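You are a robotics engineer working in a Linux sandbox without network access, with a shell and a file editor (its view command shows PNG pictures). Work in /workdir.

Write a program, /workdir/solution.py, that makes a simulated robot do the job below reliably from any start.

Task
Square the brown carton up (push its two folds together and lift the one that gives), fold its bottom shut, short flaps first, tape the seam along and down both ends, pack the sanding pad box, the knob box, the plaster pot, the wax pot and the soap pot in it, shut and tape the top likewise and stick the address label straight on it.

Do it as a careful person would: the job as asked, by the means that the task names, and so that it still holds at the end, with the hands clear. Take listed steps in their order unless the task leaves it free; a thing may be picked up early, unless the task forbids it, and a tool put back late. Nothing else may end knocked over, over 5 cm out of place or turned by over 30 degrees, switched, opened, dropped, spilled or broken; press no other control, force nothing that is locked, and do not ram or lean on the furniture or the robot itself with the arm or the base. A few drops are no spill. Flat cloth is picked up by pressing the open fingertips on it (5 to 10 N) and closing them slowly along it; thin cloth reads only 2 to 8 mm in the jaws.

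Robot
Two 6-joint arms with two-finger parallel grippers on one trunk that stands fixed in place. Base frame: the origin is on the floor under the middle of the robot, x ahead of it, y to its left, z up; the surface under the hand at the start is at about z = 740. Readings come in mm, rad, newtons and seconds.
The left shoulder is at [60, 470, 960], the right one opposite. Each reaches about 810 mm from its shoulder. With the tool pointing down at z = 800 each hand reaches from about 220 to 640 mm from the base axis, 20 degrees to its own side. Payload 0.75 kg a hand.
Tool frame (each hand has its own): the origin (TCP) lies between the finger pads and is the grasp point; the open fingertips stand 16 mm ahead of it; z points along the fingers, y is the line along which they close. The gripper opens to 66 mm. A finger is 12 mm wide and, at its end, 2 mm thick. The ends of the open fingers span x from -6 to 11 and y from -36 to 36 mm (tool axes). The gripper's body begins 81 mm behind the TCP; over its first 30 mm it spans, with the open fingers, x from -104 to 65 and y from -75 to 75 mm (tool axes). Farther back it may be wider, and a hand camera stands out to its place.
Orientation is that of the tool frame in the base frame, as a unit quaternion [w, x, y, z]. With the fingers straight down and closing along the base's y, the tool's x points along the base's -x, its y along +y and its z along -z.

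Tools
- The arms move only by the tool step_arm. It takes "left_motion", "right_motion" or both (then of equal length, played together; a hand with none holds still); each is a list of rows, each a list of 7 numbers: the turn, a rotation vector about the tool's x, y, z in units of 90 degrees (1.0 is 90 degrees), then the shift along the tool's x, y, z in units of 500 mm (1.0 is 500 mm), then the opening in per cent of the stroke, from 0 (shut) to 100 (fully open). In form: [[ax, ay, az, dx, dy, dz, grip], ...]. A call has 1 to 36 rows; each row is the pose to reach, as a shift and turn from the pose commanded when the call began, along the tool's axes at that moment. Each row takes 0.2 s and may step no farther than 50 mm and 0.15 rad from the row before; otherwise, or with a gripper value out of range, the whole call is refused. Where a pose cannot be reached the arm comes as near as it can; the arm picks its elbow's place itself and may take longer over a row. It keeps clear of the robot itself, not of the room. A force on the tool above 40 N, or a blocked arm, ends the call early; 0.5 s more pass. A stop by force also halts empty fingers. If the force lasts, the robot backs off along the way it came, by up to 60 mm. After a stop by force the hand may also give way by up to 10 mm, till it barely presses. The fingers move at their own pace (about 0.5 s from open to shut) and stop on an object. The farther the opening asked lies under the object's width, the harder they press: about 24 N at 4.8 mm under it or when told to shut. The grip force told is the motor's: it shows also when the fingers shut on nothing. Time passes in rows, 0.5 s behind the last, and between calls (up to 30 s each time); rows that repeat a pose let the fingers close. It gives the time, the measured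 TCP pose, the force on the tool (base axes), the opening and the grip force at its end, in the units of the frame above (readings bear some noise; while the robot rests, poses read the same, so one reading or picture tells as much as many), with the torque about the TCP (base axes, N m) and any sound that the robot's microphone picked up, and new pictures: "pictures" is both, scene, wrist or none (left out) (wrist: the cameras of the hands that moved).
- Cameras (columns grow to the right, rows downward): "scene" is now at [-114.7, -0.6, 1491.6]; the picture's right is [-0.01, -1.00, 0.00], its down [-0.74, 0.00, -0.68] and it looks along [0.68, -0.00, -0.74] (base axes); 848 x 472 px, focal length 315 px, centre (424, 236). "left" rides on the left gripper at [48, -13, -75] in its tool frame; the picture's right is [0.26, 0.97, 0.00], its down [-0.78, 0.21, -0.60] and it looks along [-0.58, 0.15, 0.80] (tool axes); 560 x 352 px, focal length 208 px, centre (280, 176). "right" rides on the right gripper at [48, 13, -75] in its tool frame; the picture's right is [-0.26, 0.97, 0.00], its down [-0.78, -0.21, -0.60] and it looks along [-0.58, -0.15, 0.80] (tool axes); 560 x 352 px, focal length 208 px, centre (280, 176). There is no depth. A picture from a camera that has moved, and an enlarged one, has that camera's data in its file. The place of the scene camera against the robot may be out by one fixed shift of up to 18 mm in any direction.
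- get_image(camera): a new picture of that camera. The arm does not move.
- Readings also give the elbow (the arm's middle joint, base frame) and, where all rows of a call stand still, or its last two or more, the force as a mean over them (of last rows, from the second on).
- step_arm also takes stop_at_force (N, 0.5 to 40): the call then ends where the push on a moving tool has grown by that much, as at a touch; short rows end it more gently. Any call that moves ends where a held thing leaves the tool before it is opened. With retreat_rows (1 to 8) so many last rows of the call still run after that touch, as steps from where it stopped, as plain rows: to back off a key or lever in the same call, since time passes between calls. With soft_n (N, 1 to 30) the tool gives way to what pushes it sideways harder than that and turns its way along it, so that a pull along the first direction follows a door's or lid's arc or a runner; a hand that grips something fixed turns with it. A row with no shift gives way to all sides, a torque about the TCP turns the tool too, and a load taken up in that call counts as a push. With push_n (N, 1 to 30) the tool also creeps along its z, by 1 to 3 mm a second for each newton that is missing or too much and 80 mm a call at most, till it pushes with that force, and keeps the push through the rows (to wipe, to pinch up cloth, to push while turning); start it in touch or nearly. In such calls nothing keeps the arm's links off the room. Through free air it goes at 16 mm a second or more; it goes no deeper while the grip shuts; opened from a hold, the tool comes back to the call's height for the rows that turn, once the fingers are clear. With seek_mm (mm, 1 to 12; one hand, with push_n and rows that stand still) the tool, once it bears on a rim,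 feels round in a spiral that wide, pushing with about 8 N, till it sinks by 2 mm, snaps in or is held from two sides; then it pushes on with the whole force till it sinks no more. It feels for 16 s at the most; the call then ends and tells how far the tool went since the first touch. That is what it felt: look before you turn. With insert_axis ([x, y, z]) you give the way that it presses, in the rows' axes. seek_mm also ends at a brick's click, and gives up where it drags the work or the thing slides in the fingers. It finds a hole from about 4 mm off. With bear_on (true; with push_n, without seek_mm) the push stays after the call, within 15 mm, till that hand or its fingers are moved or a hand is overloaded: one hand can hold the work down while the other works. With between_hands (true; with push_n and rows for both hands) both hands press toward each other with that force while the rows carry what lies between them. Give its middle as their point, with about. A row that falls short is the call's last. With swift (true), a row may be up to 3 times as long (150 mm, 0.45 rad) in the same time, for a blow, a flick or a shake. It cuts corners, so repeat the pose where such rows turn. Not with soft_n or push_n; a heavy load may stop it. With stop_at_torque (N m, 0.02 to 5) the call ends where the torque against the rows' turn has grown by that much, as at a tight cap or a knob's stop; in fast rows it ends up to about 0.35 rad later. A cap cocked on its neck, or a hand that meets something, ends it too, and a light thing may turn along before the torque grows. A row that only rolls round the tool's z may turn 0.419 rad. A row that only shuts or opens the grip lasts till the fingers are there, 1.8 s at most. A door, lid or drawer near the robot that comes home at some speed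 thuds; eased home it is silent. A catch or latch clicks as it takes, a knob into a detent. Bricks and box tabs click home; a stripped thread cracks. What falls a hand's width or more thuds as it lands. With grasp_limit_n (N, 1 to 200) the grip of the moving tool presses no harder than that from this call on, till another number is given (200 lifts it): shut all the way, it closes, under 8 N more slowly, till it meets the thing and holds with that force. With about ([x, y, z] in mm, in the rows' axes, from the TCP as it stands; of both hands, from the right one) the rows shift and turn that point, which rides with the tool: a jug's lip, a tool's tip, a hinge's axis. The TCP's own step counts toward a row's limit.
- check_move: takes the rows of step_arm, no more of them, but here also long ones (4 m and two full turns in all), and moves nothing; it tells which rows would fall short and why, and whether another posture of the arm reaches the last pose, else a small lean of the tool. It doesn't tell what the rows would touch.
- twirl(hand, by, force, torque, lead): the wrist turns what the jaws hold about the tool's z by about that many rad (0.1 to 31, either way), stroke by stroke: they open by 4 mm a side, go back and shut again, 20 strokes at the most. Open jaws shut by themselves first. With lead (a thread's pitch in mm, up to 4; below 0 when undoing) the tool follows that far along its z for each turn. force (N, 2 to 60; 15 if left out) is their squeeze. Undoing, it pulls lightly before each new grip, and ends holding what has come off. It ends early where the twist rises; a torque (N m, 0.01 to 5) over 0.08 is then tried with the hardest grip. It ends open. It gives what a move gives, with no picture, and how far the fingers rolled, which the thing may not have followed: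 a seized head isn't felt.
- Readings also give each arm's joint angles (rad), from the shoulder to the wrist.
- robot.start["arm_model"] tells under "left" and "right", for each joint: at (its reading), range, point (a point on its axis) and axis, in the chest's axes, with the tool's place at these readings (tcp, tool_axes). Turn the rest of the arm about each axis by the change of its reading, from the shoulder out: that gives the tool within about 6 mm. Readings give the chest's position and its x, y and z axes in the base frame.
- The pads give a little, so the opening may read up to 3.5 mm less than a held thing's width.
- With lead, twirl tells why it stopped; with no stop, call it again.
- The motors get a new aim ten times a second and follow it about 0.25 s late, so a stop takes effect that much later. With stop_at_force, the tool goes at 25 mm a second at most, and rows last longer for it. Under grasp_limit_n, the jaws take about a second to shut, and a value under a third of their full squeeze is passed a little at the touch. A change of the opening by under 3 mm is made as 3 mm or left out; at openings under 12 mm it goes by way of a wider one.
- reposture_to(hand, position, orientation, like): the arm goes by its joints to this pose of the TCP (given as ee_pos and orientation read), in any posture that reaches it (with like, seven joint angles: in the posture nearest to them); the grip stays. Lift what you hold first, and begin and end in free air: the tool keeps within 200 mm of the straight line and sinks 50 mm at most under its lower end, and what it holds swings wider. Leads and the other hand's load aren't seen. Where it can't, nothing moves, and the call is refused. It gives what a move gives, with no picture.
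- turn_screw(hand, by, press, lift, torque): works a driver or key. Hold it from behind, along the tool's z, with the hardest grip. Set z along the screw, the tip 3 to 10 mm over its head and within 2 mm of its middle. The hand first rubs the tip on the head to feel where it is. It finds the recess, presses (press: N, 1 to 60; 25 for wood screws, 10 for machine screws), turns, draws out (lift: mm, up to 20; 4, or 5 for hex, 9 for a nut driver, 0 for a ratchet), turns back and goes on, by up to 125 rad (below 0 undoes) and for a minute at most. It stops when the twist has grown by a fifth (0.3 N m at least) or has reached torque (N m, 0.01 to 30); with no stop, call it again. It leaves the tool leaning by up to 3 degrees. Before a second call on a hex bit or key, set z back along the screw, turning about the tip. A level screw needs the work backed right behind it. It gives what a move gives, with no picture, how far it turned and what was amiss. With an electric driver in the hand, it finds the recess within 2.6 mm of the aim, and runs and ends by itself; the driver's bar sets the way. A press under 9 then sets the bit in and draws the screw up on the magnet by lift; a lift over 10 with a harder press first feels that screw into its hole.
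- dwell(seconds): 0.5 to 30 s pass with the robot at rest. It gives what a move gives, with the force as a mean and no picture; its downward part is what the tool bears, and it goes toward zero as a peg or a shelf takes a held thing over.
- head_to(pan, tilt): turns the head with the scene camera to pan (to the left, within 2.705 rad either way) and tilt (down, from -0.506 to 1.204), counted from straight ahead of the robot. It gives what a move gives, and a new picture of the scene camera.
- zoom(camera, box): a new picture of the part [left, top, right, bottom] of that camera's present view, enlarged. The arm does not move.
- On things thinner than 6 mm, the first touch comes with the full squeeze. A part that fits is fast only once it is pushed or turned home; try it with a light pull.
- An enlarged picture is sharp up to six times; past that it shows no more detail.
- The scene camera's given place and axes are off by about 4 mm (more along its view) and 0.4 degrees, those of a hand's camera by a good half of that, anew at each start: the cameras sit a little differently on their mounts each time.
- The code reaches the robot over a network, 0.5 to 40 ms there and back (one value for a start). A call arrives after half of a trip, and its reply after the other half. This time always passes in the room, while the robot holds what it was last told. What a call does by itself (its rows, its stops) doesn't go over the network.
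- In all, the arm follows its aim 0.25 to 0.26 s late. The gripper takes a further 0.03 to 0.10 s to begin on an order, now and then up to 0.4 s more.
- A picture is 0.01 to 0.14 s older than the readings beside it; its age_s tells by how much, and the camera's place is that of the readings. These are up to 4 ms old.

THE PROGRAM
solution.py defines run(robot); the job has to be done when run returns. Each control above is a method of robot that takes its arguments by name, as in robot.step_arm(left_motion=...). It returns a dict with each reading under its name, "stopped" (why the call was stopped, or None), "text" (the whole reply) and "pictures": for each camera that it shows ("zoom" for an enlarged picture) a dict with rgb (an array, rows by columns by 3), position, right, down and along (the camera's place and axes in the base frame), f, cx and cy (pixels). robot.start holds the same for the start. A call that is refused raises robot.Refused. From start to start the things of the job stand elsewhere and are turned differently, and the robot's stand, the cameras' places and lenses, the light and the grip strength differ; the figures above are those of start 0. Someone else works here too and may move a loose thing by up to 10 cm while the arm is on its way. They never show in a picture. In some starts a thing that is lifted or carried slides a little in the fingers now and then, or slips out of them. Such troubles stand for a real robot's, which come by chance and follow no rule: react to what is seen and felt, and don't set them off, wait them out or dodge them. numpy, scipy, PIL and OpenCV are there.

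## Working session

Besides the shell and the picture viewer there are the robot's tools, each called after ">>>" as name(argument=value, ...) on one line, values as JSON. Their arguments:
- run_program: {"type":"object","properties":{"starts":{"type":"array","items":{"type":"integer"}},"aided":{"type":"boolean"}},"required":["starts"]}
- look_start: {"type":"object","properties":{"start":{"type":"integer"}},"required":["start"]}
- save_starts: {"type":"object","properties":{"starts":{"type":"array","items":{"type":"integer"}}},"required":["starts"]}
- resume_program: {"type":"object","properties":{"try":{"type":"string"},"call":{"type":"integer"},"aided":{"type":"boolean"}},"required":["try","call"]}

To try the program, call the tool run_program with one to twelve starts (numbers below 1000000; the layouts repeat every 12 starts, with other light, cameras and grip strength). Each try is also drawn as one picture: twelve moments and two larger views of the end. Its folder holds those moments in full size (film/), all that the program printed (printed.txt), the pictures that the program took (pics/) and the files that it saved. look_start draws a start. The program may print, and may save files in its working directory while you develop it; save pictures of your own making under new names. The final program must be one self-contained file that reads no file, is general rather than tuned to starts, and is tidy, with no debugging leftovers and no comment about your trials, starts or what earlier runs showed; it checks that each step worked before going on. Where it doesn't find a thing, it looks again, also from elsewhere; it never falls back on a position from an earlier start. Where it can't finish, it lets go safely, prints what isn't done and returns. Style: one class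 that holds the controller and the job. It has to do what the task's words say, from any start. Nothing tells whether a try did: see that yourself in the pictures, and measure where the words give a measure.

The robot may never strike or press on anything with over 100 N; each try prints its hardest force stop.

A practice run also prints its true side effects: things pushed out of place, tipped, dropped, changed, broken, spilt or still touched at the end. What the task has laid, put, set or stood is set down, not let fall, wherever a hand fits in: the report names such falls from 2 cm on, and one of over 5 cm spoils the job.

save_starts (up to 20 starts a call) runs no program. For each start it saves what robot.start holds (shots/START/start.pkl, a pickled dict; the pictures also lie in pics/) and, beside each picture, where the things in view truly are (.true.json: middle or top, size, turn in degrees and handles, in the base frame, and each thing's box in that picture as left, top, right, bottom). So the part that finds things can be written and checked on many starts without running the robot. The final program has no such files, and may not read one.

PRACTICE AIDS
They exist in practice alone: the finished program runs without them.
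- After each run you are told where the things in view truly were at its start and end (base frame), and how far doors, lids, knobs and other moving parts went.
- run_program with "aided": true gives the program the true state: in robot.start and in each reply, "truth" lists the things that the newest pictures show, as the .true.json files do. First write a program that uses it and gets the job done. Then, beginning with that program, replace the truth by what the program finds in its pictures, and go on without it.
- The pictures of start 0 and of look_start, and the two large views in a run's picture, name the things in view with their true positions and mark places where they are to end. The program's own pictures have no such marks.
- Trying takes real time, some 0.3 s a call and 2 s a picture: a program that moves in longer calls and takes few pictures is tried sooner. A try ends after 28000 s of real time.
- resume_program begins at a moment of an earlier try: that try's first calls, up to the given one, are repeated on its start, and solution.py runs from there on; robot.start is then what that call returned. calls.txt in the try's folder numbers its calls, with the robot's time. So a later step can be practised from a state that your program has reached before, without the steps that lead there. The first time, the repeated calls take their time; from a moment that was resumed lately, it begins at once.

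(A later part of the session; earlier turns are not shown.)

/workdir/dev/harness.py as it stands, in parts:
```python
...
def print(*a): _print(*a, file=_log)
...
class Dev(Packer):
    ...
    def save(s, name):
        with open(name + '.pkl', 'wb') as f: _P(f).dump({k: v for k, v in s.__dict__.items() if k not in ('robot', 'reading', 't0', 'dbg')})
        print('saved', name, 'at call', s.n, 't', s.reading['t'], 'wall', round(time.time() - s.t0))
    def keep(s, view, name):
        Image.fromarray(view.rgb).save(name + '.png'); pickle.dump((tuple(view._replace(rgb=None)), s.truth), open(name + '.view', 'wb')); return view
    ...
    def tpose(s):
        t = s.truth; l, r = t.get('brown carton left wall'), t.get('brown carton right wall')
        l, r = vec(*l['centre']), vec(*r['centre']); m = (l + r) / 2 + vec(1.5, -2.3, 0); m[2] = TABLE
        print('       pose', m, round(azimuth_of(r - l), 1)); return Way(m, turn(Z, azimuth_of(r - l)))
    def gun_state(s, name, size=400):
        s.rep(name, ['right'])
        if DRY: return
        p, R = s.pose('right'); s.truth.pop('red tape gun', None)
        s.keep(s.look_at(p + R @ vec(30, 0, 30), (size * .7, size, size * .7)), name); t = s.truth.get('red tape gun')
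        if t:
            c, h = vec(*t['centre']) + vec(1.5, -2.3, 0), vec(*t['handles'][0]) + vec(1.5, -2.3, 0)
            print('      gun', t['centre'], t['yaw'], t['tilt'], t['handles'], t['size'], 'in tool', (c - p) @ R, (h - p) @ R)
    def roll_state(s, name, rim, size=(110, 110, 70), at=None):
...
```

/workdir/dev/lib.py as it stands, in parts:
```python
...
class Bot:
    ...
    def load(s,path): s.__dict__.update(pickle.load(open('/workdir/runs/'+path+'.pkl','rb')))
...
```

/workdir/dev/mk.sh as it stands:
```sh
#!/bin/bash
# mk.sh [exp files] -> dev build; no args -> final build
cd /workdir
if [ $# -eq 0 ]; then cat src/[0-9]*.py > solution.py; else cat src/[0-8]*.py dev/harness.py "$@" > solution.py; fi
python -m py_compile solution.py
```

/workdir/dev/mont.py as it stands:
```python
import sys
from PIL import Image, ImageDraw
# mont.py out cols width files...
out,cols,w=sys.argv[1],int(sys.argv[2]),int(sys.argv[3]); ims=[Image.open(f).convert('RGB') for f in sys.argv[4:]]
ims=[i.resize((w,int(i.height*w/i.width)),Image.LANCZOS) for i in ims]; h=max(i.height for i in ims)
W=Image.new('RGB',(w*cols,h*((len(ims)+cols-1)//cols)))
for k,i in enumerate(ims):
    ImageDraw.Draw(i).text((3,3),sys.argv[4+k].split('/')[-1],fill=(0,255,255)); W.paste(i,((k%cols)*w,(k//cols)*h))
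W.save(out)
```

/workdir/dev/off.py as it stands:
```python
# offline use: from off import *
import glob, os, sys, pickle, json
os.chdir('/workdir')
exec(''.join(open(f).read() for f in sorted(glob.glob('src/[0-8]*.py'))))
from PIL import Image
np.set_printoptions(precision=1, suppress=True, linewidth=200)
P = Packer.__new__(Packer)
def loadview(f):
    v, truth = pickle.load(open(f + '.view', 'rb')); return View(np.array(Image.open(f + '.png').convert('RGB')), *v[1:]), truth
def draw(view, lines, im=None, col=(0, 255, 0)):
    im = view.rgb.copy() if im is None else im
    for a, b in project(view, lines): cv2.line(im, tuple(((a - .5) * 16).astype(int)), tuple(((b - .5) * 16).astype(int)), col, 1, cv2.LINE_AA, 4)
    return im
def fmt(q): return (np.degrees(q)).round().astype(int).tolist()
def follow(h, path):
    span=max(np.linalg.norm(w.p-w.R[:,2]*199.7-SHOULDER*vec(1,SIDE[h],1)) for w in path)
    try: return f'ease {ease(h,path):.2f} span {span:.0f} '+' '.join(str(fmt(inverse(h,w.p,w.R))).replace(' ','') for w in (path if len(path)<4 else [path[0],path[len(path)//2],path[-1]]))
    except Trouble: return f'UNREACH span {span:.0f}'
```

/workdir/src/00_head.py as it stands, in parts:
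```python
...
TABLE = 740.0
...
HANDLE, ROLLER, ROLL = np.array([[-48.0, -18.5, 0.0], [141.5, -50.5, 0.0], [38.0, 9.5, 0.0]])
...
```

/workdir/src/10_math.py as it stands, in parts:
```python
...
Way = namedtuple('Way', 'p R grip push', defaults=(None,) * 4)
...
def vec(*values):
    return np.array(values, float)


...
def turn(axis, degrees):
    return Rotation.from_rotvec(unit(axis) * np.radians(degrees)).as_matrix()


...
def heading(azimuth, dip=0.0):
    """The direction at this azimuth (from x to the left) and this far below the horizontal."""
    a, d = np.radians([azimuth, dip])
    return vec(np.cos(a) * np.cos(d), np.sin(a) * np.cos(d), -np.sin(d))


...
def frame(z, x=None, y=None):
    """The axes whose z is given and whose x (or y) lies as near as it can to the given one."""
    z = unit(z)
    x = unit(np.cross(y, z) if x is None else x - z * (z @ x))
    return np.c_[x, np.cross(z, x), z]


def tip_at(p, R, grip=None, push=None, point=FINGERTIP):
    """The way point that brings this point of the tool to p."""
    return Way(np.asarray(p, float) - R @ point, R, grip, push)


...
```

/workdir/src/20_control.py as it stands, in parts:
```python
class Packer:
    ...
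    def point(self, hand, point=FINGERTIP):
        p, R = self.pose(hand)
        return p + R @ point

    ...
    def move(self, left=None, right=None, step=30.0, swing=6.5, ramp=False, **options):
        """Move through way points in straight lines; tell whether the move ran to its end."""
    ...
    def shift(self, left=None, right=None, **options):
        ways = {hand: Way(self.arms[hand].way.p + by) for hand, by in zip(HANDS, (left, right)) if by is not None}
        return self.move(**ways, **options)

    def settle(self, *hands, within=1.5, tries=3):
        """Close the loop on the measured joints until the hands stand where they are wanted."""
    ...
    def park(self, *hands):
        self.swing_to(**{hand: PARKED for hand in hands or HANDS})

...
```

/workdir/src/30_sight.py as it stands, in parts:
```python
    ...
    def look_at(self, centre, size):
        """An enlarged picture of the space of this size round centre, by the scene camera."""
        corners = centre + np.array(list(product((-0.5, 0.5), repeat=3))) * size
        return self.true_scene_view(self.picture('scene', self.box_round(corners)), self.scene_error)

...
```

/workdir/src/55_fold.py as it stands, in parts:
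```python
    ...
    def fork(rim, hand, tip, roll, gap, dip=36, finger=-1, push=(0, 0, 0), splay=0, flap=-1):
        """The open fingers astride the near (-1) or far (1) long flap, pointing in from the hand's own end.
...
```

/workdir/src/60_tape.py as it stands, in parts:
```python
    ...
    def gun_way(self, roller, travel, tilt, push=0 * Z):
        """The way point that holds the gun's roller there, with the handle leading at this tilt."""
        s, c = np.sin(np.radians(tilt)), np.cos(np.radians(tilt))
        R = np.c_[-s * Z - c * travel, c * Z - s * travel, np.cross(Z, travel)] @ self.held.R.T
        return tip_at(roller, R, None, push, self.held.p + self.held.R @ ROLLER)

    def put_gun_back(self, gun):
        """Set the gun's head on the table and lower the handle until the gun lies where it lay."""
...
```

>>> resume_program(try="041_start6", call=164, aided=true)

```text
start 6: the program ran to its end; ended at 270 s after 17 calls; force stops 0; side effects: parcel back bottom is still touched; parcel gun is still touched; picture: runs/043_start6/film.png
truly, at the start (base frame, mm): brown carton middle [435.0, 80.0, 742.0], turned -90.0 degrees; sanding pad box middle [567.0, 392.0, 766.0], turned 114.0 degrees; brown carton inside top [390.0, 80.0, 828.0], turned -90.0 degrees; knob box middle [665.0, 388.0, 769.0], turned 114.0 degrees; plaster pot middle [502.0, 317.0, 780.0], turned 114.0 degrees; wax pot middle [630.0, 466.0, 769.0], turned 114.0 degrees; soap pot middle [467.0, 396.0, 783.0], turned 114.0 degrees; address label middle [439.0, -445.0, 815.0], turned -90.0 degrees; brown carton back bottom flap middle [341.0, -90.0, 752.0], turned to 0.0 degrees (shut 90.0, open 0.0); brown carton back wall middle [435.0, -90.0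, 752.0], turned to 178.0 degrees (shut 90.0, open 0.0); brown carton front bottom flap middle [341.0, 80.0, 742.0], turned to 0.0 degrees (shut 90.0, open 0.0); brown carton left bottom flap middle [345.0, 115.0, 749.0], turned to 0.0 degrees (shut 90.0, open 0.0); brown carton back top flap middle [529.0, -90.0, 752.0], turned to 0.0 degrees (shut 90.0, open 0.0); brown carton left wall middle [435.0, 115.0, 749.0], turned to 2.0 degrees (shut 90.0, open 0.0); brown carton front top flap middle [529.0, 80.0, 742.0], turned to 0.0 degrees (shut 90.0, open 0.0); brown carton left top flap middle [525.0, 115.0, 749.0], turned to 0.0 degrees (shut 90.0, open 0.0)
truly, at the end (base frame, mm): brown carton middle [336.0, -125.0, 876.0], turned -35.0 degrees; sanding pad box middle [567.0, 392.0, 766.0], turned 114.0 degrees; brown carton inside top [386.0, -54.0, 921.0], turned -35.0 degrees; knob box middle [665.0, 388.0, 769.0], turned 114.0 degrees; plaster pot middle [502.0, 317.0, 780.0], turned 114.0 degrees; wax pot middle [630.0, 466.0, 769.0], turned 114.0 degrees; soap pot middle [467.0, 396.0, 783.0], turned 114.0 degrees; address label middle [439.0, -445.0, 815.0], turned -90.0 degrees; brown carton back bottom flap middle [417.0, -22.0, 927.0], turned to 90.0 degrees (shut 90.0, open 0.0); brown carton back wall middle [442.0, 13.0, 876.0], turned to 92.2 degrees (shut 90.0, open 0.0); red tape gun middle [225.0, 58.0, 1079.0], turned -40.0 degrees; brown carton left bottom flap middle [324.0, -11.0, 923.0], turned to 89.7 degrees (shut 90.0, open 0.0); brown carton front bottom flap middle [361.0, -89.0, 927.0], turned to 89.9 degrees (shut 90.0, open 0.0); brown carton left wall middle [290.0, 15.0, 876.0], turned to 87.8 degrees (shut 90.0, open 0.0);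 brown carton right wall middle [488.0, -126.0, 876.0], turned to 87.8 degrees (shut 90.0, open 0.0); brown carton left top flap middle [290.0, 15.0, 786.0], turned to -0.0 degrees (shut 90.0, open 0.0)
truly, parts that move: brown carton back bottom flap turns from 90 (shut) to 0 (open) degrees: 0 at the start, 0 to 90.3 on the way, 90 at the end; brown carton back wall turns from 90 (shut) to 0 (open) degrees: 178 at the start, 92.2 to 178 on the way, 92.2 at the end; brown carton front bottom flap turns from 90 (shut) to 0 (open) degrees: 0 at the start, 0 to 90 on the way, 89.9 at the end; brown carton left bottom flap turns from 90 (shut) to 0 (open) degrees: 0 at the start, 0 to 90 on the way, 89.7 at the end; brown carton back top flap turns from 90 (shut) to 0 (open) degrees: 0 at the start, 0 to 0 on the way, 0 at the end; brown carton left wall turns from 90 (shut) to 0 (open) degrees: 2 at the start, 2 to 87.8 on the way, 87.8 at the end; brown carton front top flap turns from 90 (shut) to 0 (open) degrees: 0 at the start, 0 to 2 on the way, 2 at the end; brown carton left top flap turns from 90 (shut) to 0 (open) degrees: 0 at the start, 0 to 0 on the way, -0 at the end
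```

```bash
cd /workdir; r=$(ls -d runs/*|tail -1); cat $r/log.txt | cut -c1-250; rm tmp/m.png; python dev/mont.py tmp/m.png 3 600 $r/t?.png
```

```text
   [165] !! heard: snap, rip
165 [-135.5    0.   -45. ] 40 3.5 roller [-122.5    9.1  -39.4] fix [  0.   -6.4 -13.9] F [ 4. -8. -6.] M [  6. 109.   5.]
166 [-135.5    0.   -45. ] 40 5 roller [-117.3    5.6  -43.7] fix [  0.  -10.3 -14.8] F [-13.  10.  -3.] M [ -4. 108.  -2.]
[167] t0 roller [-117.3    5.6  -43.7] F[-13.  10.  -3.] w23.0 low 851.0 tilt 92 in tool [ 52.1 -10.1  26.4] [-16.8  -2.5 -38.8] C[335.0, -124.0, 876.0] -36.0 90 90.0 90.2
168 [-135.5    0.   -32. ] 40 5 roller [-115.7    1.   -33.8] fix [  0.  -11.  -13.6] F [-6.  3. -8.] M [ 26. 115.  11.]
   [169] !! heard: rip
169 [-135.5    0.   -20. ] 40 5 roller [-114.8   -0.6  -21.9] fix [  0.  -10.6 -12.3] F [-5.  0. -8.] M [ 33. 113.  12.]
170 [-135.5    0.   -12. ] 40 5 roller [-114.7   -1.4   -9.2] fix [  0.   -9.6 -14.3] F [-3.  0. -7.] M [ 23. 109.   7.]
[171] t1 roller [-114.7   -1.4   -9.2] F[-3.  0. -7.] w23.0 low 884.0 tilt 92 in tool [53.  -8.5 25.2] [-16.7  -3.1 -38.2] C[336.0, -124.0, 876.0] -35.0 90 90.0 90.1
172 [-135.5    0.   -25. ] 40 5 roller [-114.8    1.4  -18. ] fix [  0.  -10.6 -19.2] F [-4. -0. -1.] M [ -6.  75. -10.]
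   [173] !! heard: rip
173 [-135.5    0.   -40. ] 40 5 roller [-114.6    0.1  -36.8] fix [  0.  -10.7 -21.4] F [-5. -0. -1.] M [ -5.  81. -13.]
174 [-135.5    0.   -52. ] 40 5 roller [-114.8    1.1  -51.9] fix [  0.  -11.5 -21.5] F [-5. -1. -1.] M [-5. 75. -9.]
[175] t2 roller [-114.8    1.1  -51.9] F[-5. -1. -1.] w23.0 low 841.0 tilt 93 in tool [53.5 -8.6 25.9] [-17.   -3.2 -38.4] C[336.0, -124.0, 876.0] -35.0 90 90.0 90.1
176 [-135.5    0.   -52. ] 50 4 roller [-119.5   -0.5  -56.3] fix [  0.  -11.1 -18.5] F [-12.   9.  -1.] M [16. 41.  6.]
177 [-135.5    0.   -52. ] 58 3 roller [-126.5   -0.1  -55. ] fix [  0.  -11.  -16.4] F [-11.   8.  -1.] M [24. 50. -6.]
[178] t3 roller [-126.5   -0.1  -55. ] F[-11.   8.  -1.] w23.0 low 846.0 tilt 90 in tool [53.6 -9.1 25.9] [-16.6  -2.9 -37.4] C[336.0, -125.0, 876.0] -35.0 90 90.0 90.1
   [180] !! heard: snap
[181] t4 roller [-212.4   -1.2    6.5] F[-2.  2. -8.] w22.4 low 918.0 tilt 90 in tool [ 52.3 -11.1  29.7] [-13.    0.  -38.2] C[336.0, -125.0, 876.0] -35.0 90 89.9 90.0
```

View /workdir/tmp/m.png

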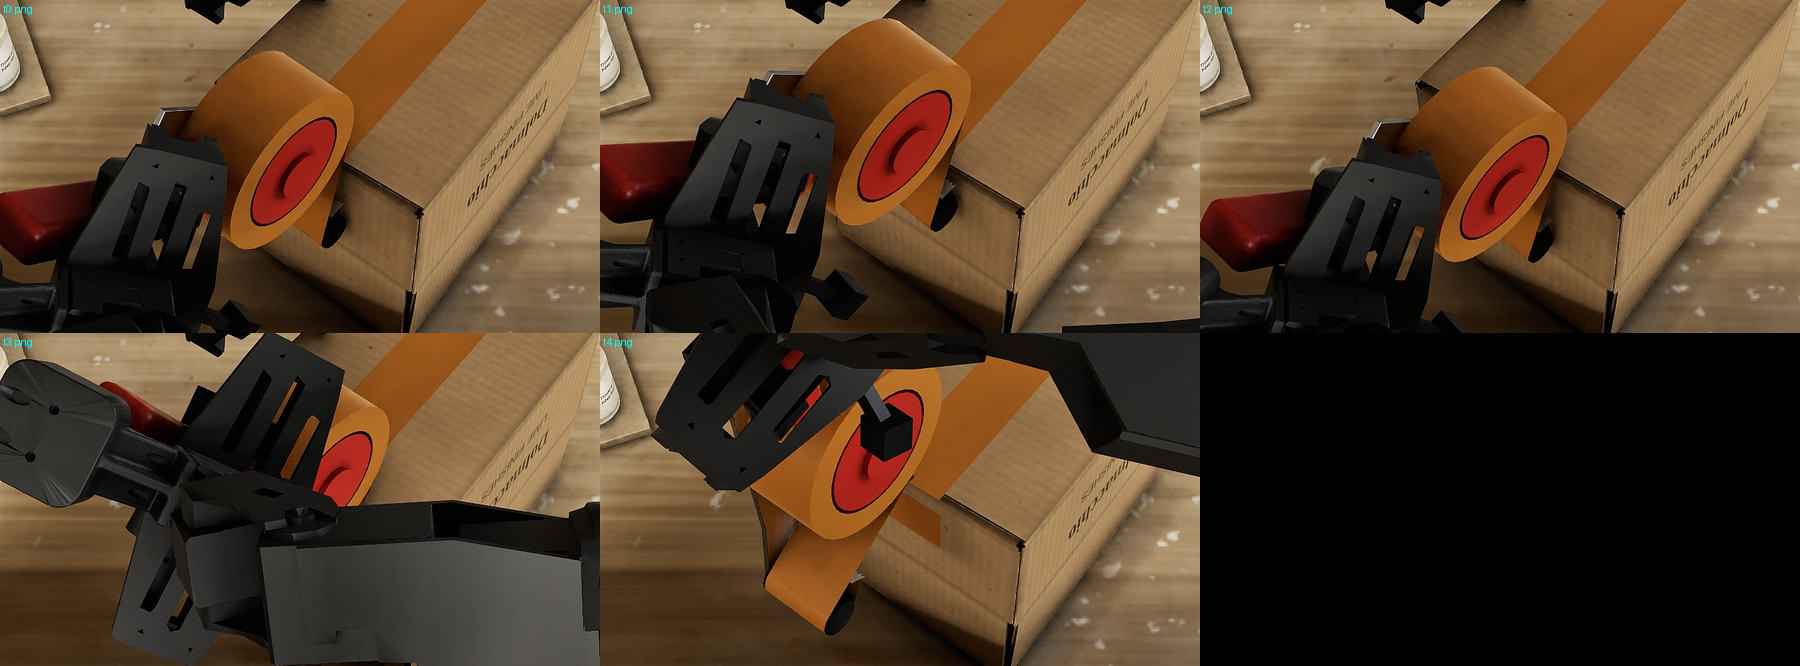

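```bash
cd /workdir; tail -16 runs/039_start6/solution.py; tail -14 runs/037_start6/solution.py; cat runs/037_start6/log.txt | cut -c1-220
```

```text
        c = s.truth['brown carton']; x += f" C{c['centre']} {c['yaw']} {c['tilt']} " + ' '.join(str(s.truth.get(f'brown carton {k} bottom flap', {}).get('now')) for k in ('front', 'back'))
        print(x)
def run(robot):
    b=Dev(robot,'037_start6/hang'); OBST['carton']=((390,-54),-35.6,(247,177,186),0)
    s,c=np.sin(np.radians(47.5)),np.cos(np.radians(47.5)); H=np.c_[(c,0,s),(0,-1,0),(s,0,-c)]; b.held=Way(vec(46.8,-18,30.8),H)
    arm=b.arms['right']; arm.contact=b.held.p+H@ROLLER; arm.weight=4.0; arm.bias*=0
    rim=Way(vec(390.5,-54.3,TABLE+188),turn(Z,-35.6)); u=rim.R[:,0]
    W=lambda e,z,tilt,fu=0,fz=0: b.gun_way(rim.p+e*u+z*Z,-u,tilt,fu*u+fz*Z)
    b.move(right=[W(175,-20,85),W(150,-55,85)],step=15); b.settle('right')
    b.move(right=W(135.5,-55,85),step=4); b.move(right=W(135.5,-55,85,-3))
    b.move(right=W(135.5,-8,85,-3),step=5)
    b.move(right=[W(135.5,0,85,-3),W(132,8.5,84,-2,-3),W(123.5,12,80,0,-5)],step=4); b.roll_state('t0',rim)
    b.move(right=W(114,12,55,0,-7),step=4); b.roll_state('t1',rim)
    for i,e in enumerate((104,94,84,74,64,54)):
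        b.move(right=W(e,12,55,0,-7),step=4); b.roll_state(f't{i+2}',rim)
    b.save('half')
        p, R = s.pose('right'); s.truth.pop('red tape gun', None)
        s.keep(s.look_at(p + R @ vec(30, 0, 30), (size * .7, size, size * .7)), name); t = s.truth.get('red tape gun')
        if t:
            c, h = vec(*t['centre']) + vec(1.5, -2.3, 0), vec(*t['handles'][0]) + vec(1.5, -2.3, 0)
            print('      gun', t['centre'], t['yaw'], t['tilt'], t['handles'], t['size'], 'in tool', (c - p) @ R, (h - p) @ R)
def run(robot):
    b=Dev(robot,'036_start6/shut'); OBST['carton']=((390,-54),-35.6,(247,177,186),1)
    gun=Way(vec(455.5,-302.3,769),turn(Z,0.9))
    b.take_gun(gun); b.save('gun')
    s,c=np.sin(np.radians(62)),np.cos(np.radians(62)); H=np.c_[(c,0,s),(0,-1,0),(s,0,-c)]; b.held=Way(-H@HANDLE,H)
    u=heading(-35.6); rim=vec(390.5,-54.3,TABLE+186)
    b.enter(right=[b.gun_way(rim+190*u-10*Z,-u,85)])
    b.settle('right'); b.gun_state('g900'); b.save('hang')
    if not DRY: b.keep(b.look_from('right'),'g901'); b.keep(b.look_at(rim+180*u+20*Z,(150,150,120)),'g902')
[118] gripped | r tip[ 409.7 -320.8 746.7] e[-0.1 0.7 -0.3] 0.5d F[-2. -1. 3.] w21.8
[119] g60 | r tip[ 419.2 -323.3 806. ] e[-5.2 -2. -6.9] 1.4d F[-0. -0. -7.] w21.8
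      gun [467.0, -302.0, 814.0] 2.0 19 [[379.0, -322.0, 843.0]] [307.0, 125.0, 58.0] in tool [ 51.4 -18.    6.8] [-37.7   0.3 -20. ]
[121] g120 | r tip[ 449.7 -322.3 863.7] e[-4.7 -1.4 -9.2] 1.6d F[ 1. 1. -7.] w21.8
      gun [495.0, -300.0, 856.0] 2.0 38 [[422.0, -320.0, 913.0]] [307.0, 125.0, 58.0] in tool [ 49.5 -19.   22.4] [-25.4  -0.4 -32.6]
[123] g165 | r tip[ 481. -320.5 910.5] e[-3.4 -0.1 -7.5] 1.4d F[-8. -2. -3.] w21.8
      gun [524.0, -299.0, 895.0] 1.0 48 [[463.0, -317.0, 965.0]] [307.0, 125.0, 58.0] in tool [ 47.2 -18.5  30.4] [-15.8  -1.3 -38.1]
[125] g200 | r tip[ 481. -320.2 940. ] e[ -3.3 0.3 -13. ] 1.8d F[ 1. 0. -7.] w21.8
      gun [524.0, -298.0, 924.0] 1.0 49 [[463.0, -317.0, 995.0]] [307.0, 125.0, 58.0] in tool [ 47.3 -19.2  30.4] [-16.2  -0.9 -38.5]
[127] g260 | r tip[ 482.8 -320.4 1001.2] e[ -1.5 0. -11.7] 1.9d F[ 1. 0. -7.] w21.8
      gun [526.0, -298.0, 985.0] 1.0 49 [[465.0, -317.0, 1056.0]] [307.0, 125.0, 58.0] in tool [ 47.6 -19.2  30.7] [-16.   -1.2 -38.2]
saved gun at call 128 t 200.8 wall 54
[132] g900 | r tip[ 562.8 -168.7 1089.7] e[ 0.9 1.2 -2.9] 0.4d F[14. 6. 3.] w21.8
      gun [558.0, -203.0, 1057.0] -108.0 75 [[552.0, -169.0, 1146.0]] [307.0, 125.0, 58.0] in tool [ 45.9 -16.   31.4] [-17.9   1.3 -37.6]
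saved hang at call 133 t 207.6 wall 75
```

```bash
cd /workdir; cat >> src/60_tape.py <<'E'

    def draw_tape(self, rim):
        """Roll the tape up the right end, along the seam and down the left end, and tear it off there."""
        u, aside = rim.R[:, 0], np.zeros(3)

        def roller(along, up, tilt, inward=0.0, down=0.0):
            return self.gun_way(rim.p + rim.R @ (vec(along, 0, up) + aside), -u, tilt,
                                rim.R @ vec(-np.sign(along) * inward, 0, -down))

        def roll(*stages, step=5):
            self.move(right=[roller(*stage) for stage in stages], step=step)
            aside[1] -= 0.7 * (self.point('right', self.arms['right'].contact) - rim.p) @ rim.R[:, 1]
            print(self.n, stages[-1], (self.point('right', self.arms['right'].contact) - rim.p) @ rim.R, aside[1].round())

        def steady(along, across, up, azimuth, force=0.0):
            return tip_at(rim.p + rim.R @ vec(along, across, up), frame(heading(azimuth, 45), x=-Z), 0.0, -force * Z)

        end = dict(size=(160, 160, 160), at=rim.p - 125 * u - 20 * Z)
        self.move(right=[roller(175, -20, 85), roller(150, -58, 85)], step=15)
        self.settle('right')
        roll((135.5, -58, 85), (135.5, -58, 85, 4), step=4)
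        roll((135.5, -8, 85, 4))
        roll((135.5, 0, 85, 3.5), (132, 8.5, 84, 2.5, 4), (123.5, 12, 80, 0, 6), step=4)
        roll((114, 12, 55, 0, 8), (90, 12, 55, 0, 8), step=4)
        roll((54, 12, 55, 0, 8))
        self.move(left=[self.fork(rim, 'left', (42, 85, 18), 0, 56, 42, 0), self.fork(rim, 'left', (20, 100, 40), 0, 0, 42, 0),
                        steady(-60, 90, 40, -80), steady(-10, 66, 25, -90)], step=15)
        self.move(left=steady(-10, 62, 0, -90, 10), step=6)
        roll((-30, 12, 55, 0, 8), step=8)
        roll((-105, 12, 48, 0, 8), step=8)
        self.save('edge')
        roll((-123.5, 12, 44, 0, 8), (-133, 9, 40, 0, 6), (-136, 2, 40, 0, 3), step=4)
        self.roll_state('t0', rim, **end)
        roll((-135.5, 0, 40, 5, 1))
        self.roll_state('t1', rim, **end)
        roll((-135.5, -25, 40, 5), step=4)
        roll((-135.5, -55, 40, 5), step=4)
        self.roll_state('t2', rim, **end)
        roll((-135.5, -55, 58, 3))
        self.move(right=[roller(-175, -50, 65), roller(-215, 10, 80)], step=10)
        self.move(left=steady(-10, 90, 40, -90), right=roller(-200, 50, 85))
E
cat > dev/e1.py <<'E'
def run(robot):
    b=Dev(robot,'037_start6/hang'); OBST['carton']=((390,-54),-35.6,(247,177,186),0)
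    s,c=np.sin(np.radians(47.5)),np.cos(np.radians(47.5)); H=np.c_[(c,0,s),(0,-1,0),(s,0,-c)]; b.held=Way(vec(46.8,-18,30.8),H)
    arm=b.arms['right']; arm.contact=b.held.p+H@ROLLER; arm.weight=4.0; arm.bias*=0
    rim=Way(vec(390.5,-54.3,TABLE+188),turn(Z,-35.6)); u,w=rim.R[:,0],rim.R[:,1]
    b.draw_tape(rim)
    b.shift(left=vec(-20,150,60)); b.park('left')
    b.move(right=b.gun_way(rim.p+150*u+50*Z,-u,85))
    gun=Way(vec(455.5,-302.3,769),turn(Z,0.9))
    b.put_gun_back(gun); b.park('right')
    if not DRY: b.keep(b.look_at(rim.p-60*u-40*Z,(260,260,160)),'t3'); b.gun_state('t4'); b.tpose()
    b.save('back')
E
dev/mk.sh dev/e1.py; python dev/dry.py 2>&1 | grep -v '^[0-9]' | tail -20
```

```text
  dry[6] roll:718 {'HANDS': 13.19}
  dry[7] draw_tape:733 {'HANDS': 6.82, 'left jump': -0.54}
dry ok t 75 calls 28 {'left': [-30, -35, 130, 0, 85, 0], 'right': [-30, -35, 130, 0, 85, 0]}
```

>>> resume_program(try="037_start6", call=133, aided=true)

```text
start 6: the program ran to its end; ended at 288 s after 39 calls; force stops 0; side effects: none; picture: runs/044_start6/film.png
truly, at the start (base frame, mm): brown carton middle [435.0, 80.0, 742.0], turned -90.0 degrees; sanding pad box middle [567.0, 392.0, 766.0], turned 114.0 degrees; brown carton inside top [390.0, 80.0, 828.0], turned -90.0 degrees; knob box middle [665.0, 388.0, 769.0], turned 114.0 degrees; plaster pot middle [502.0, 317.0, 780.0], turned 114.0 degrees; wax pot middle [630.0, 466.0, 769.0], turned 114.0 degrees; soap pot middle [467.0, 396.0, 783.0], turned 114.0 degrees; address label middle [439.0, -445.0, 815.0], turned -90.0 degrees; brown carton back bottom flap middle [341.0, -90.0, 752.0], turned to 0.0 degrees (shut 90.0, open 0.0); brown carton back wall middle [435.0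, -90.0, 752.0], turned to 178.0 degrees (shut 90.0, open 0.0); brown carton front bottom flap middle [341.0, 80.0, 742.0], turned to 0.0 degrees (shut 90.0, open 0.0); brown carton left bottom flap middle [345.0, 115.0, 749.0], turned to 0.0 degrees (shut 90.0, open 0.0); brown carton back top flap middle [529.0, -90.0, 752.0], turned to 0.0 degrees (shut 90.0, open 0.0); brown carton left wall middle [435.0, 115.0, 749.0], turned to 2.0 degrees (shut 90.0, open 0.0); brown carton front top flap middle [529.0, 80.0, 742.0], turned to 0.0 degrees (shut 90.0, open 0.0); brown carton left top flap middle [525.0, 115.0, 749.0], turned to 0.0 degrees (shut 90.0, open 0.0)
truly, at the end (base frame, mm): brown carton middle [338.0, -118.0, 876.0], turned -35.0 degrees; sanding pad box middle [567.0, 392.0, 766.0], turned 114.0 degrees; brown carton inside top [388.0, -47.0, 921.0], turned -35.0 degrees; knob box middle [665.0, 388.0, 769.0], turned 114.0 degrees; plaster pot middle [502.0, 317.0, 780.0], turned 114.0 degrees; wax pot middle [630.0, 466.0, 769.0], turned 114.0 degrees; soap pot middle [467.0, 396.0, 783.0], turned 114.0 degrees; address label middle [439.0, -445.0, 815.0], turned -90.0 degrees; label feeder middle [465.0, -445.0, 777.0], turned -90.0 degrees
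truly, parts that move: brown carton back bottom flap turns from 90 (shut) to 0 (open) degrees: 0 at the start, 0 to 90.3 on the way, 90.2 at the end; brown carton back wall turns from 90 (shut) to 0 (open) degrees: 178 at the start, 92.3 to 178 on the way, 92.3 at the end; brown carton front bottom flap turns from 90 (shut) to 0 (open) degrees: 0 at the start, 0 to 90 on the way, 89.9 at the end; brown carton left bottom flap turns from 90 (shut) to 0 (open) degrees: 0 at the start, 0 to 90 on the way, 89.9 at the end; brown carton back top flap turns from 90 (shut) to 0 (open) degrees: 0 at the start, -1.9 to 0 on the way, -1.5 at the end; brown carton left wall turns from 90 (shut) to 0 (open) degrees: 2 at the start, 2 to 87.7 on the way, 87.7 at the end; brown carton front top flap turns from 90 (shut) to 0 (open) degrees: 0 at the start, 0 to 1.1 on the way, 1.1 at the end; brown carton left top flap turns from 90 (shut) to 0 (open) degrees: 0 at the start, 0 to 0 on the way, -0 at the end
```

```bash
cd /workdir; r=$(ls -d runs/*|tail -1); cat $r/log.txt | cut -c1-250; rm tmp/m.png; python dev/mont.py tmp/m.png 2 800 $r/t[0-3].png
```

```text
137 (135.5, -58, 85, 4) [127.8   2.7 -57.1] -2.0
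   [138] !! heard: rip, rip
138 (135.5, -8, 85, 4) [120.9   1.1  -9.4] -3.0
139 (123.5, 12, 80, 0, 6) [128.5  -7.8   3.4] 3.0
   [140] !! heard: rip, rip
140 (90, 12, 55, 0, 8) [87.  -0.3  9.4] 3.0
   [141] !! heard: rip
141 (54, 12, 55, 0, 8) [51.5 -0.3  9.6] 3.0
   [144] !! heard: rip, rip, rip
144 (-30, 12, 55, 0, 8) [-33.    0.1   9.3] 3.0
   [145] !! heard: rip, rip
145 (-105, 12, 48, 0, 8) [-109.     0.6    8. ] 3.0
saved edge at call 145 t 237.9 wall 82
   [146] !! heard: rip
146 (-136, 2, 40, 0, 3) [-138.7    3.    -0.8] 1.0
[147] t0 roller [-138.7    3.    -0.8] F[ 2. -1. -3.] w21.8 low 909.0 tilt 88 in tool [ 49.7 -15.7  28.4] [-14.4   2.  -38.6] C[334.0, -124.0, 876.0] -36.0 90 89.9 90.3
148 (-135.5, 0, 40, 5, 1) [-123.4   10.2   10.4] -6.0
[149] t1 roller [-123.4   10.2   10.4] F[-14.  10.  -1.] w21.8 low 915.0 tilt 89 in tool [ 51.4 -14.6  27.4] [-15.9   0.6 -38.6] C[336.0, -125.0, 876.0] -35.0 90 89.9 90.3
150 (-135.5, -25, 40, 5) [-122.    11.8   11.7] -15.0
   [151] !! heard: rip
151 (-135.5, -55, 40, 5) [-118.2   -2.   -36. ] -13.0
[152] t2 roller [-118.2   -2.   -36. ] F[-9.  6. -3.] w22.4 low 860.0 tilt 89 in tool [ 53.1 -10.8  26.5] [-17.   -2.9 -37.3] C[336.0, -125.0, 876.0] -35.0 90 89.9 90.2
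   [153] !! heard: snap
153 (-135.5, -55, 58, 3) [-121.4   -2.1  -43.7] -12.0
[163] p0 | r tip[ 414. -320.3 762.6] e[2.1 1. 1.6] 0.8d F[ 1. -0. 1.] w21.8
      gun [468.0, -299.0, 777.0] 1.0 3 [[375.0, -319.0, 783.0]] [307.0, 125.0, 58.0] in tool [ 57.7 -18.7   2.2] [-35.4   0.4  -4.6]
[165] p1 | r tip[ 412. -319.8 751. ] e[2.1 1.6 2. ] 0.8d F[ 1. -2. 5.] w21.8
      gun [466.0, -299.0, 769.0] 1.0 0 [[372.0, -318.0, 769.0]] [307.0, 125.0, 58.0] in tool [ 57.7 -18.3  -1.6] [-36.4   0.1  -2.3]
[167] p2 | r tip[ 412. -319.8 751. ] e[2.1 1.6 2. ] 0.8d F[-0. -0. 0.] w46.7
      gun [466.0, -299.0, 769.0] 1.0 0 [[372.0, -318.0, 769.0]] [307.0, 125.0, 58.0] in tool [ 57.7 -18.3  -1.6] [-36.4   0.1  -2.3]
[171] t4 | r tip[ 211.2 -557.8 1000.5] e[ 0.7 -1.3 2.4] 1.2d F[ 4. -2. 2.] w46.7
       pose [391.5 -50.8 740. ] -34.8
saved back at call 172 t 288.1 wall 200
```

View /workdir/tmp/m.png

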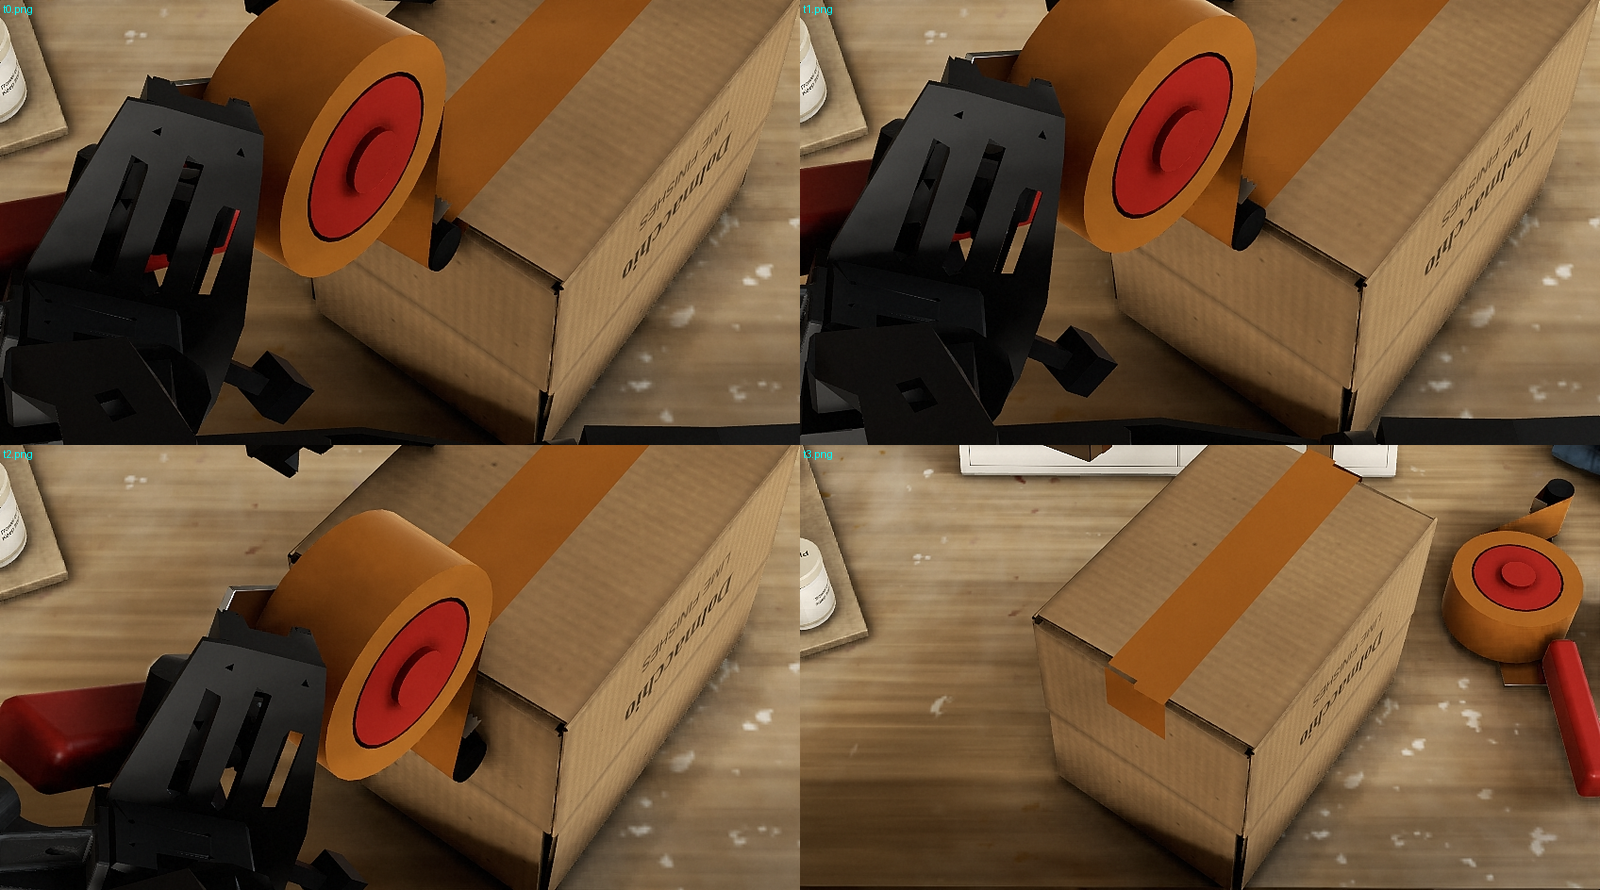

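```bash
cd /workdir; python dev/mont.py tmp/m.png 2 900 runs/037_start6/g260.png runs/037_start6/g900.png runs/036_start6/f5.png runs/036_start6/f1.png
```

```text
(no output)
```

View /workdir/tmp/m.png

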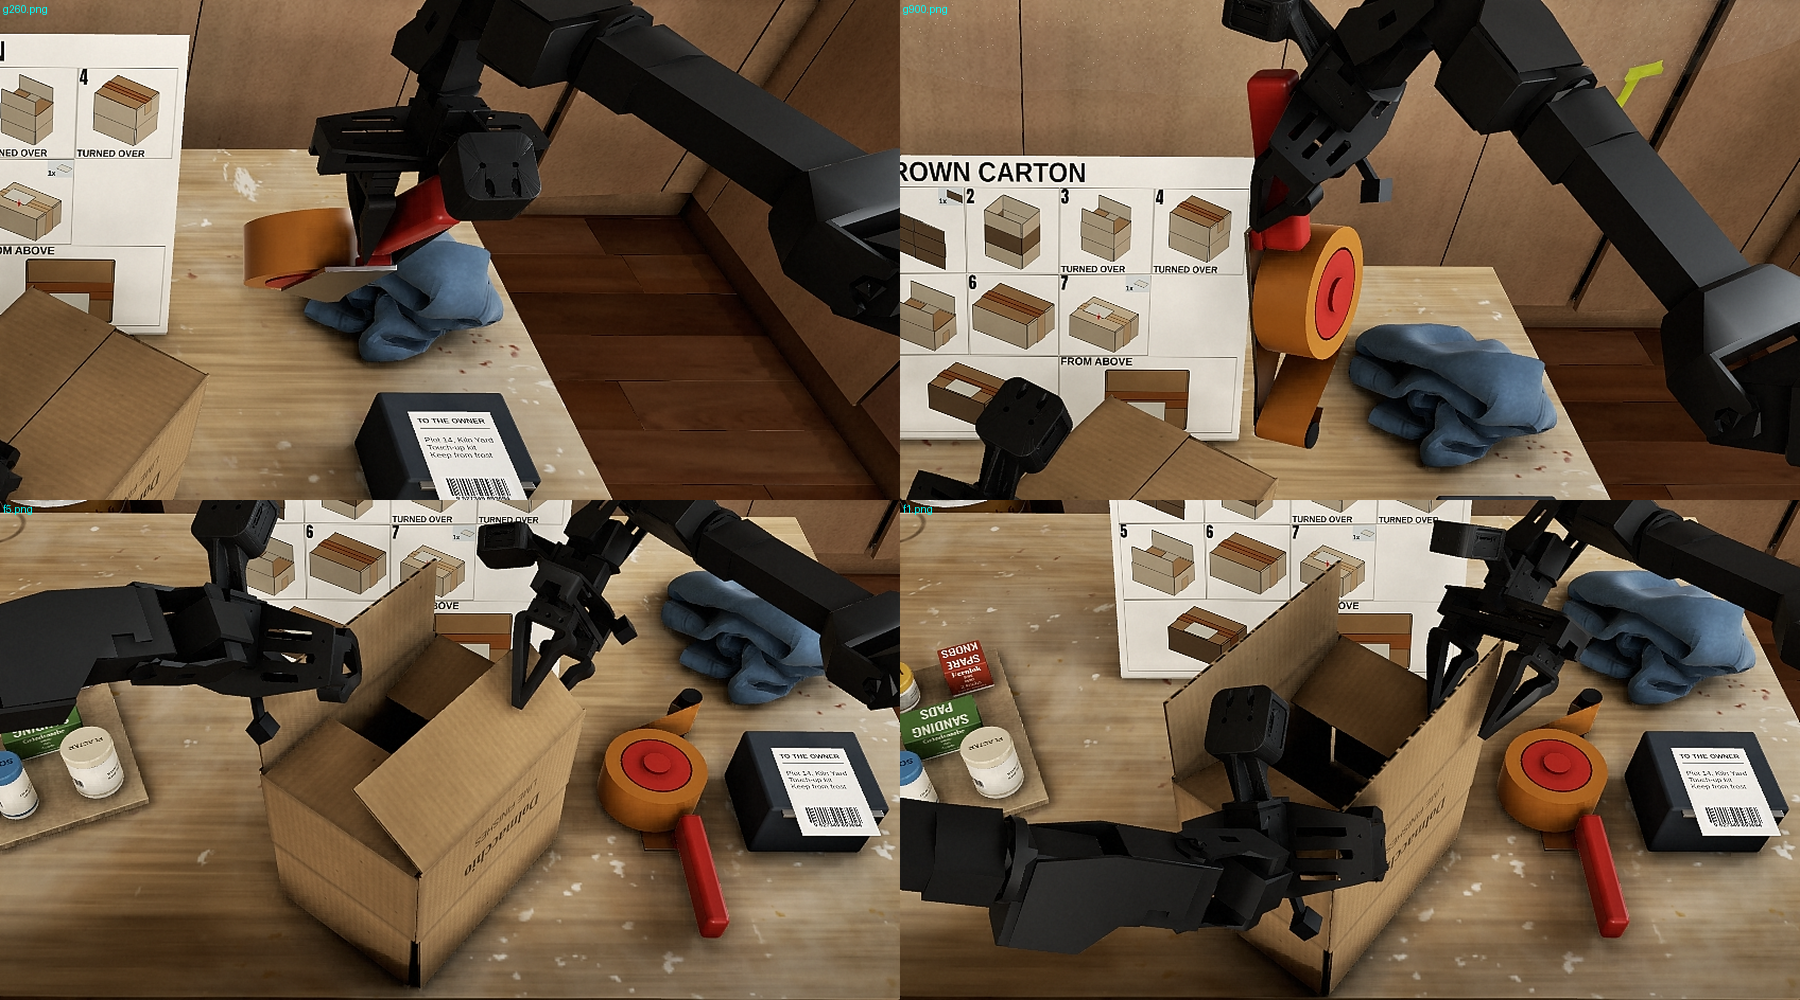

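```bash
cd /workdir; cat > dev/pk.py <<'E'
from off import *
def hand_pts(gap):
    P=[]
    for s in (1,-1):
        for d in (0,20,40,68,86):
            hw=6+.33*min(d,68); P+=[(2+x,s*(gap/2+2+.36*min(d,75)),16-d) for x in (-hw,hw)]
    P+=list(product((-22,22),(-75,75),(-70,-100)))
    P+=list(product((40,65),(-25,0),(-66,-88)))
    P+=[(x,y,z) for x,z in ((-63,-113),(-101,-96),(-111,-116),(-73,-134)) for y in (-22,22)]
    P+=[(28*np.cos(a),28*np.sin(a),z) for a in np.arange(8)*np.pi/4 for z in range(-100,-230,-10)]
    return np.array(P,float)
def orient(az,lean): return frame(heading(az,90-lean),x=-heading(az))
if __name__=='__main__':
  for z,gap in ((30,60),(55,60),(68,60)):
    H=hand_pts(gap); best={}
    for yaw in range(-90,91,10):
        for lean in range(-30,41,5):
            Q=H@orient(yaw,lean).T; Q=Q[Q[:,2]+z<192]; lo,hi=Q.min(0),Q.max(0)
            for u in range(-90,91,15):
                for w in range(0,61,10):
                    c=min(120-u-hi[0],120+u+lo[0],85-w-hi[1],85+w+lo[1])
                    if c>best.get((u,w),(-99,))[0]: best[u,w]=(c,yaw,lean)
    print('z',z)
    for w in range(0,61,10): print(w,' '.join('%3d(%3d,%3d)'%best[u,w] if best[u,w][0]>2 else ' '*12 for u in range(-90,91,15)))
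E
cd dev; python pk.py; cd ..; python - <<'E'
import json,glob
for s in range(12):
    t=json.load(open(glob.glob(f'shots/{s}/pics/*scene.true.json')[0]))
    t=t if isinstance(t,list) else t.get('things',t)
    print(s,' '.join(f"{x['name'].split()[0][:4]}({x['centre'][0]:.0f},{x['centre'][1]:.0f})" for x in t if x['name'].endswith(('box','pot'))),[x['yaw'] for x in t if x['name'].endswith('box')])
E
```

```text
z 30
0   6(  0,-30)  10(  0,-30)  10(  0,-30)  10(  0, -5)  10(  0, -5)  10(  0, -5)  10(  0,  5)  10(  0, 10)  10(  0, 15)  10(  0, 25)  10(  0, 30)  10(  0, 35)  10(  0, 40)
10   2(-10,-30)   3(-10,-30)   6(-30,-15)   6(-30,-15)   6(-30,-15)   7( 40, 15)   7( 40, 15)   7( 40, 15)   7( 40, 15)   5( 20, 20)   6( 10, 40)   6( 10, 40)   6( 10, 40)
20                5(-30,-30)   5(-30,-30)   5(-30,-30)   5(-30,-30)   8( 60, 25)   9( 60, 25)   9( 60, 25)   9( 60, 25)   9( 60, 25)   8( 50, 25)   4( 20, 40)   4( 20, 40)
30                                                       3( 90, 25)   5( 60, 30)  10( 50, 30)  10( 50, 30)  10( 50, 30)  10( 50, 30)  10( 50, 30)   9( 40, 35)   2( 30, 40)
40                                                       2( 80, 30)   2( 80, 30)   7( 50, 35)   7( 50, 35)   7( 50, 35)   7( 50, 35)   7( 50, 35)   5( 40, 40)             
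50                                                                                 2( 50, 40)   2( 50, 40)   2( 50, 40)   2( 50, 40)   2( 50, 40)   2( 50, 40)             
60                                                                                                                                                                         
z 55
0   6(  0,-30)  10(  0,-30)  10(  0,-30)  10(  0, -5)  10(  0, -5)  10(  0, -5)  10(  0,  5)  10(  0, 10)  10(  0, 15)  10(  0, 25)  10(  0, 30)  10(  0, 35)  10(  0, 40)
10   2(-10,-30)   3(-10,-30)   6(-30,-15)   6(-30,-15)   6(-30,-15)   7( 40, 15)   7( 40, 15)   7( 40, 15)   7( 40, 15)   6( 10, 40)   6( 10, 40)   6( 10, 40)   6( 10, 40)
20                5(-30,-30)   5(-30,-30)   5(-30,-30)   8( 90, 25)   8( 60, 25)   9( 60, 25)   9( 60, 25)   9( 60, 25)   9( 60, 25)   8( 50, 25)   4( 20, 40)   4( 20, 40)
30                                                       5( 90, 30)  10( 70, 30)  10( 50, 30)  10( 50, 30)  10( 50, 30)  10( 50, 30)  10( 50, 30)   9( 40, 35)   2( 30, 40)
40                                                       5( 90, 30)   5( 70, 35)  10( 60, 35)  10( 60, 35)  10( 60, 35)  10( 60, 35)   9( 50, 35)   5( 50, 40)             
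50                                                       7( 90, 35)   7( 90, 35)   7( 90, 35)   7( 90, 35)   7( 90, 35)   5( 60, 40)   5( 60, 40)   4( 50, 40)             
60                                                                                                                                                                         
z 68
0   6(  0,-30)  10(  0,-30)  10(  0,-30)  10(  0, -5)  10(  0, -5)  10(  0, -5)  10(  0,  5)  10(  0,  5)  10(  0, 15)  10(  0, 25)  10(  0, 25)  10(  0, 25)  10(  0, 25)
10   2(-10,-30)   3(-10,-30)   6(-30,-15)   6(-30,-15)   6(-30,-15)   7( 40, 15)   7( 40, 15)   7( 40, 15)   7( 40, 15)   6( 10, 40)   6( 10, 40)   6( 10, 40)   6( 10, 40)
20                5(-30,-30)   5(-30,-30)   5(-30,-30)  13( 90, 20)  13( 90, 20)  14( 50, 20)  14( 50, 20)  14( 50, 20)  14( 50, 20)   9( 40, 20)   5( 30, 30)   4( 20, 40)
30                                                      15( 90, 25)  23( 90, 20)  23( 90, 20)  23( 90, 20)  20( 70, 20)  15( 60, 30)  12( 50, 30)   9( 40, 35)   2( 30, 40)
40                                                      15( 90, 25)  29( 90, 20)  33( 90, 20)  29( 90, 20)  22( 70, 25)  18( 60, 35)  14( 50, 40)   5( 50, 40)             
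50                                                      15( 90, 25)  25( 90, 20)  25( 90, 20)  25( 90, 20)  18( 80, 30)  12( 70, 35)   7( 60, 40)   4( 50, 40)             
60                                                      14( 90, 20)  15( 90, 20)  15( 90, 20)  15( 90, 20)  14( 90, 20)   6( 80, 40)                                       
0 sand(494,369) knob(591,381) plas(442,284) wax(544,453) soap(394,357) [124.0, 124.0]
1 sand(564,388) knob(662,378) plas(495,316) wax(632,458) soap(464,398) [111.0, 111.0]
2 sand(608,378) knob(659,462) plas(644,285) wax(573,468) soap(557,291) [176.0, 176.0]
3 sand(501,392) knob(441,470) plas(600,391) wax(403,393) soap(562,313) [-116.0, -116.0]
4 sand(489,376) knob(425,301) plas(469,473) wax(508,280) soap(554,452) [-14.0, -14.0]
5 sand(463,427) knob(420,338) plas(419,516) wax(506,340) soap(506,518) [1.0, 1.0]
6 sand(567,392) knob(665,388) plas(502,317) wax(630,466) soap(467,396) [114.0, 114.0]
7 sand(400,382) knob(442,471) plas(443,293) wax(356,470) soap(356,292) [-179.0, -179.0]
8 sand(569,364) knob(652,312) plas(475,332) wax(661,397) soap(484,418) [84.0, 84.0]
9 sand(431,379) knob(453,474) plas(493,301) wax(370,454) soap(409,281) [-166.0, -166.0]
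10 sand(390,419) knob(422,512) plas(444,335) wax(337,500) soap(358,323) [-172.0, -172.0]
11 sand(461,391) knob(470,293) plas(378,446) wax(543,338) soap(452,491) [32.0, 32.0]
```

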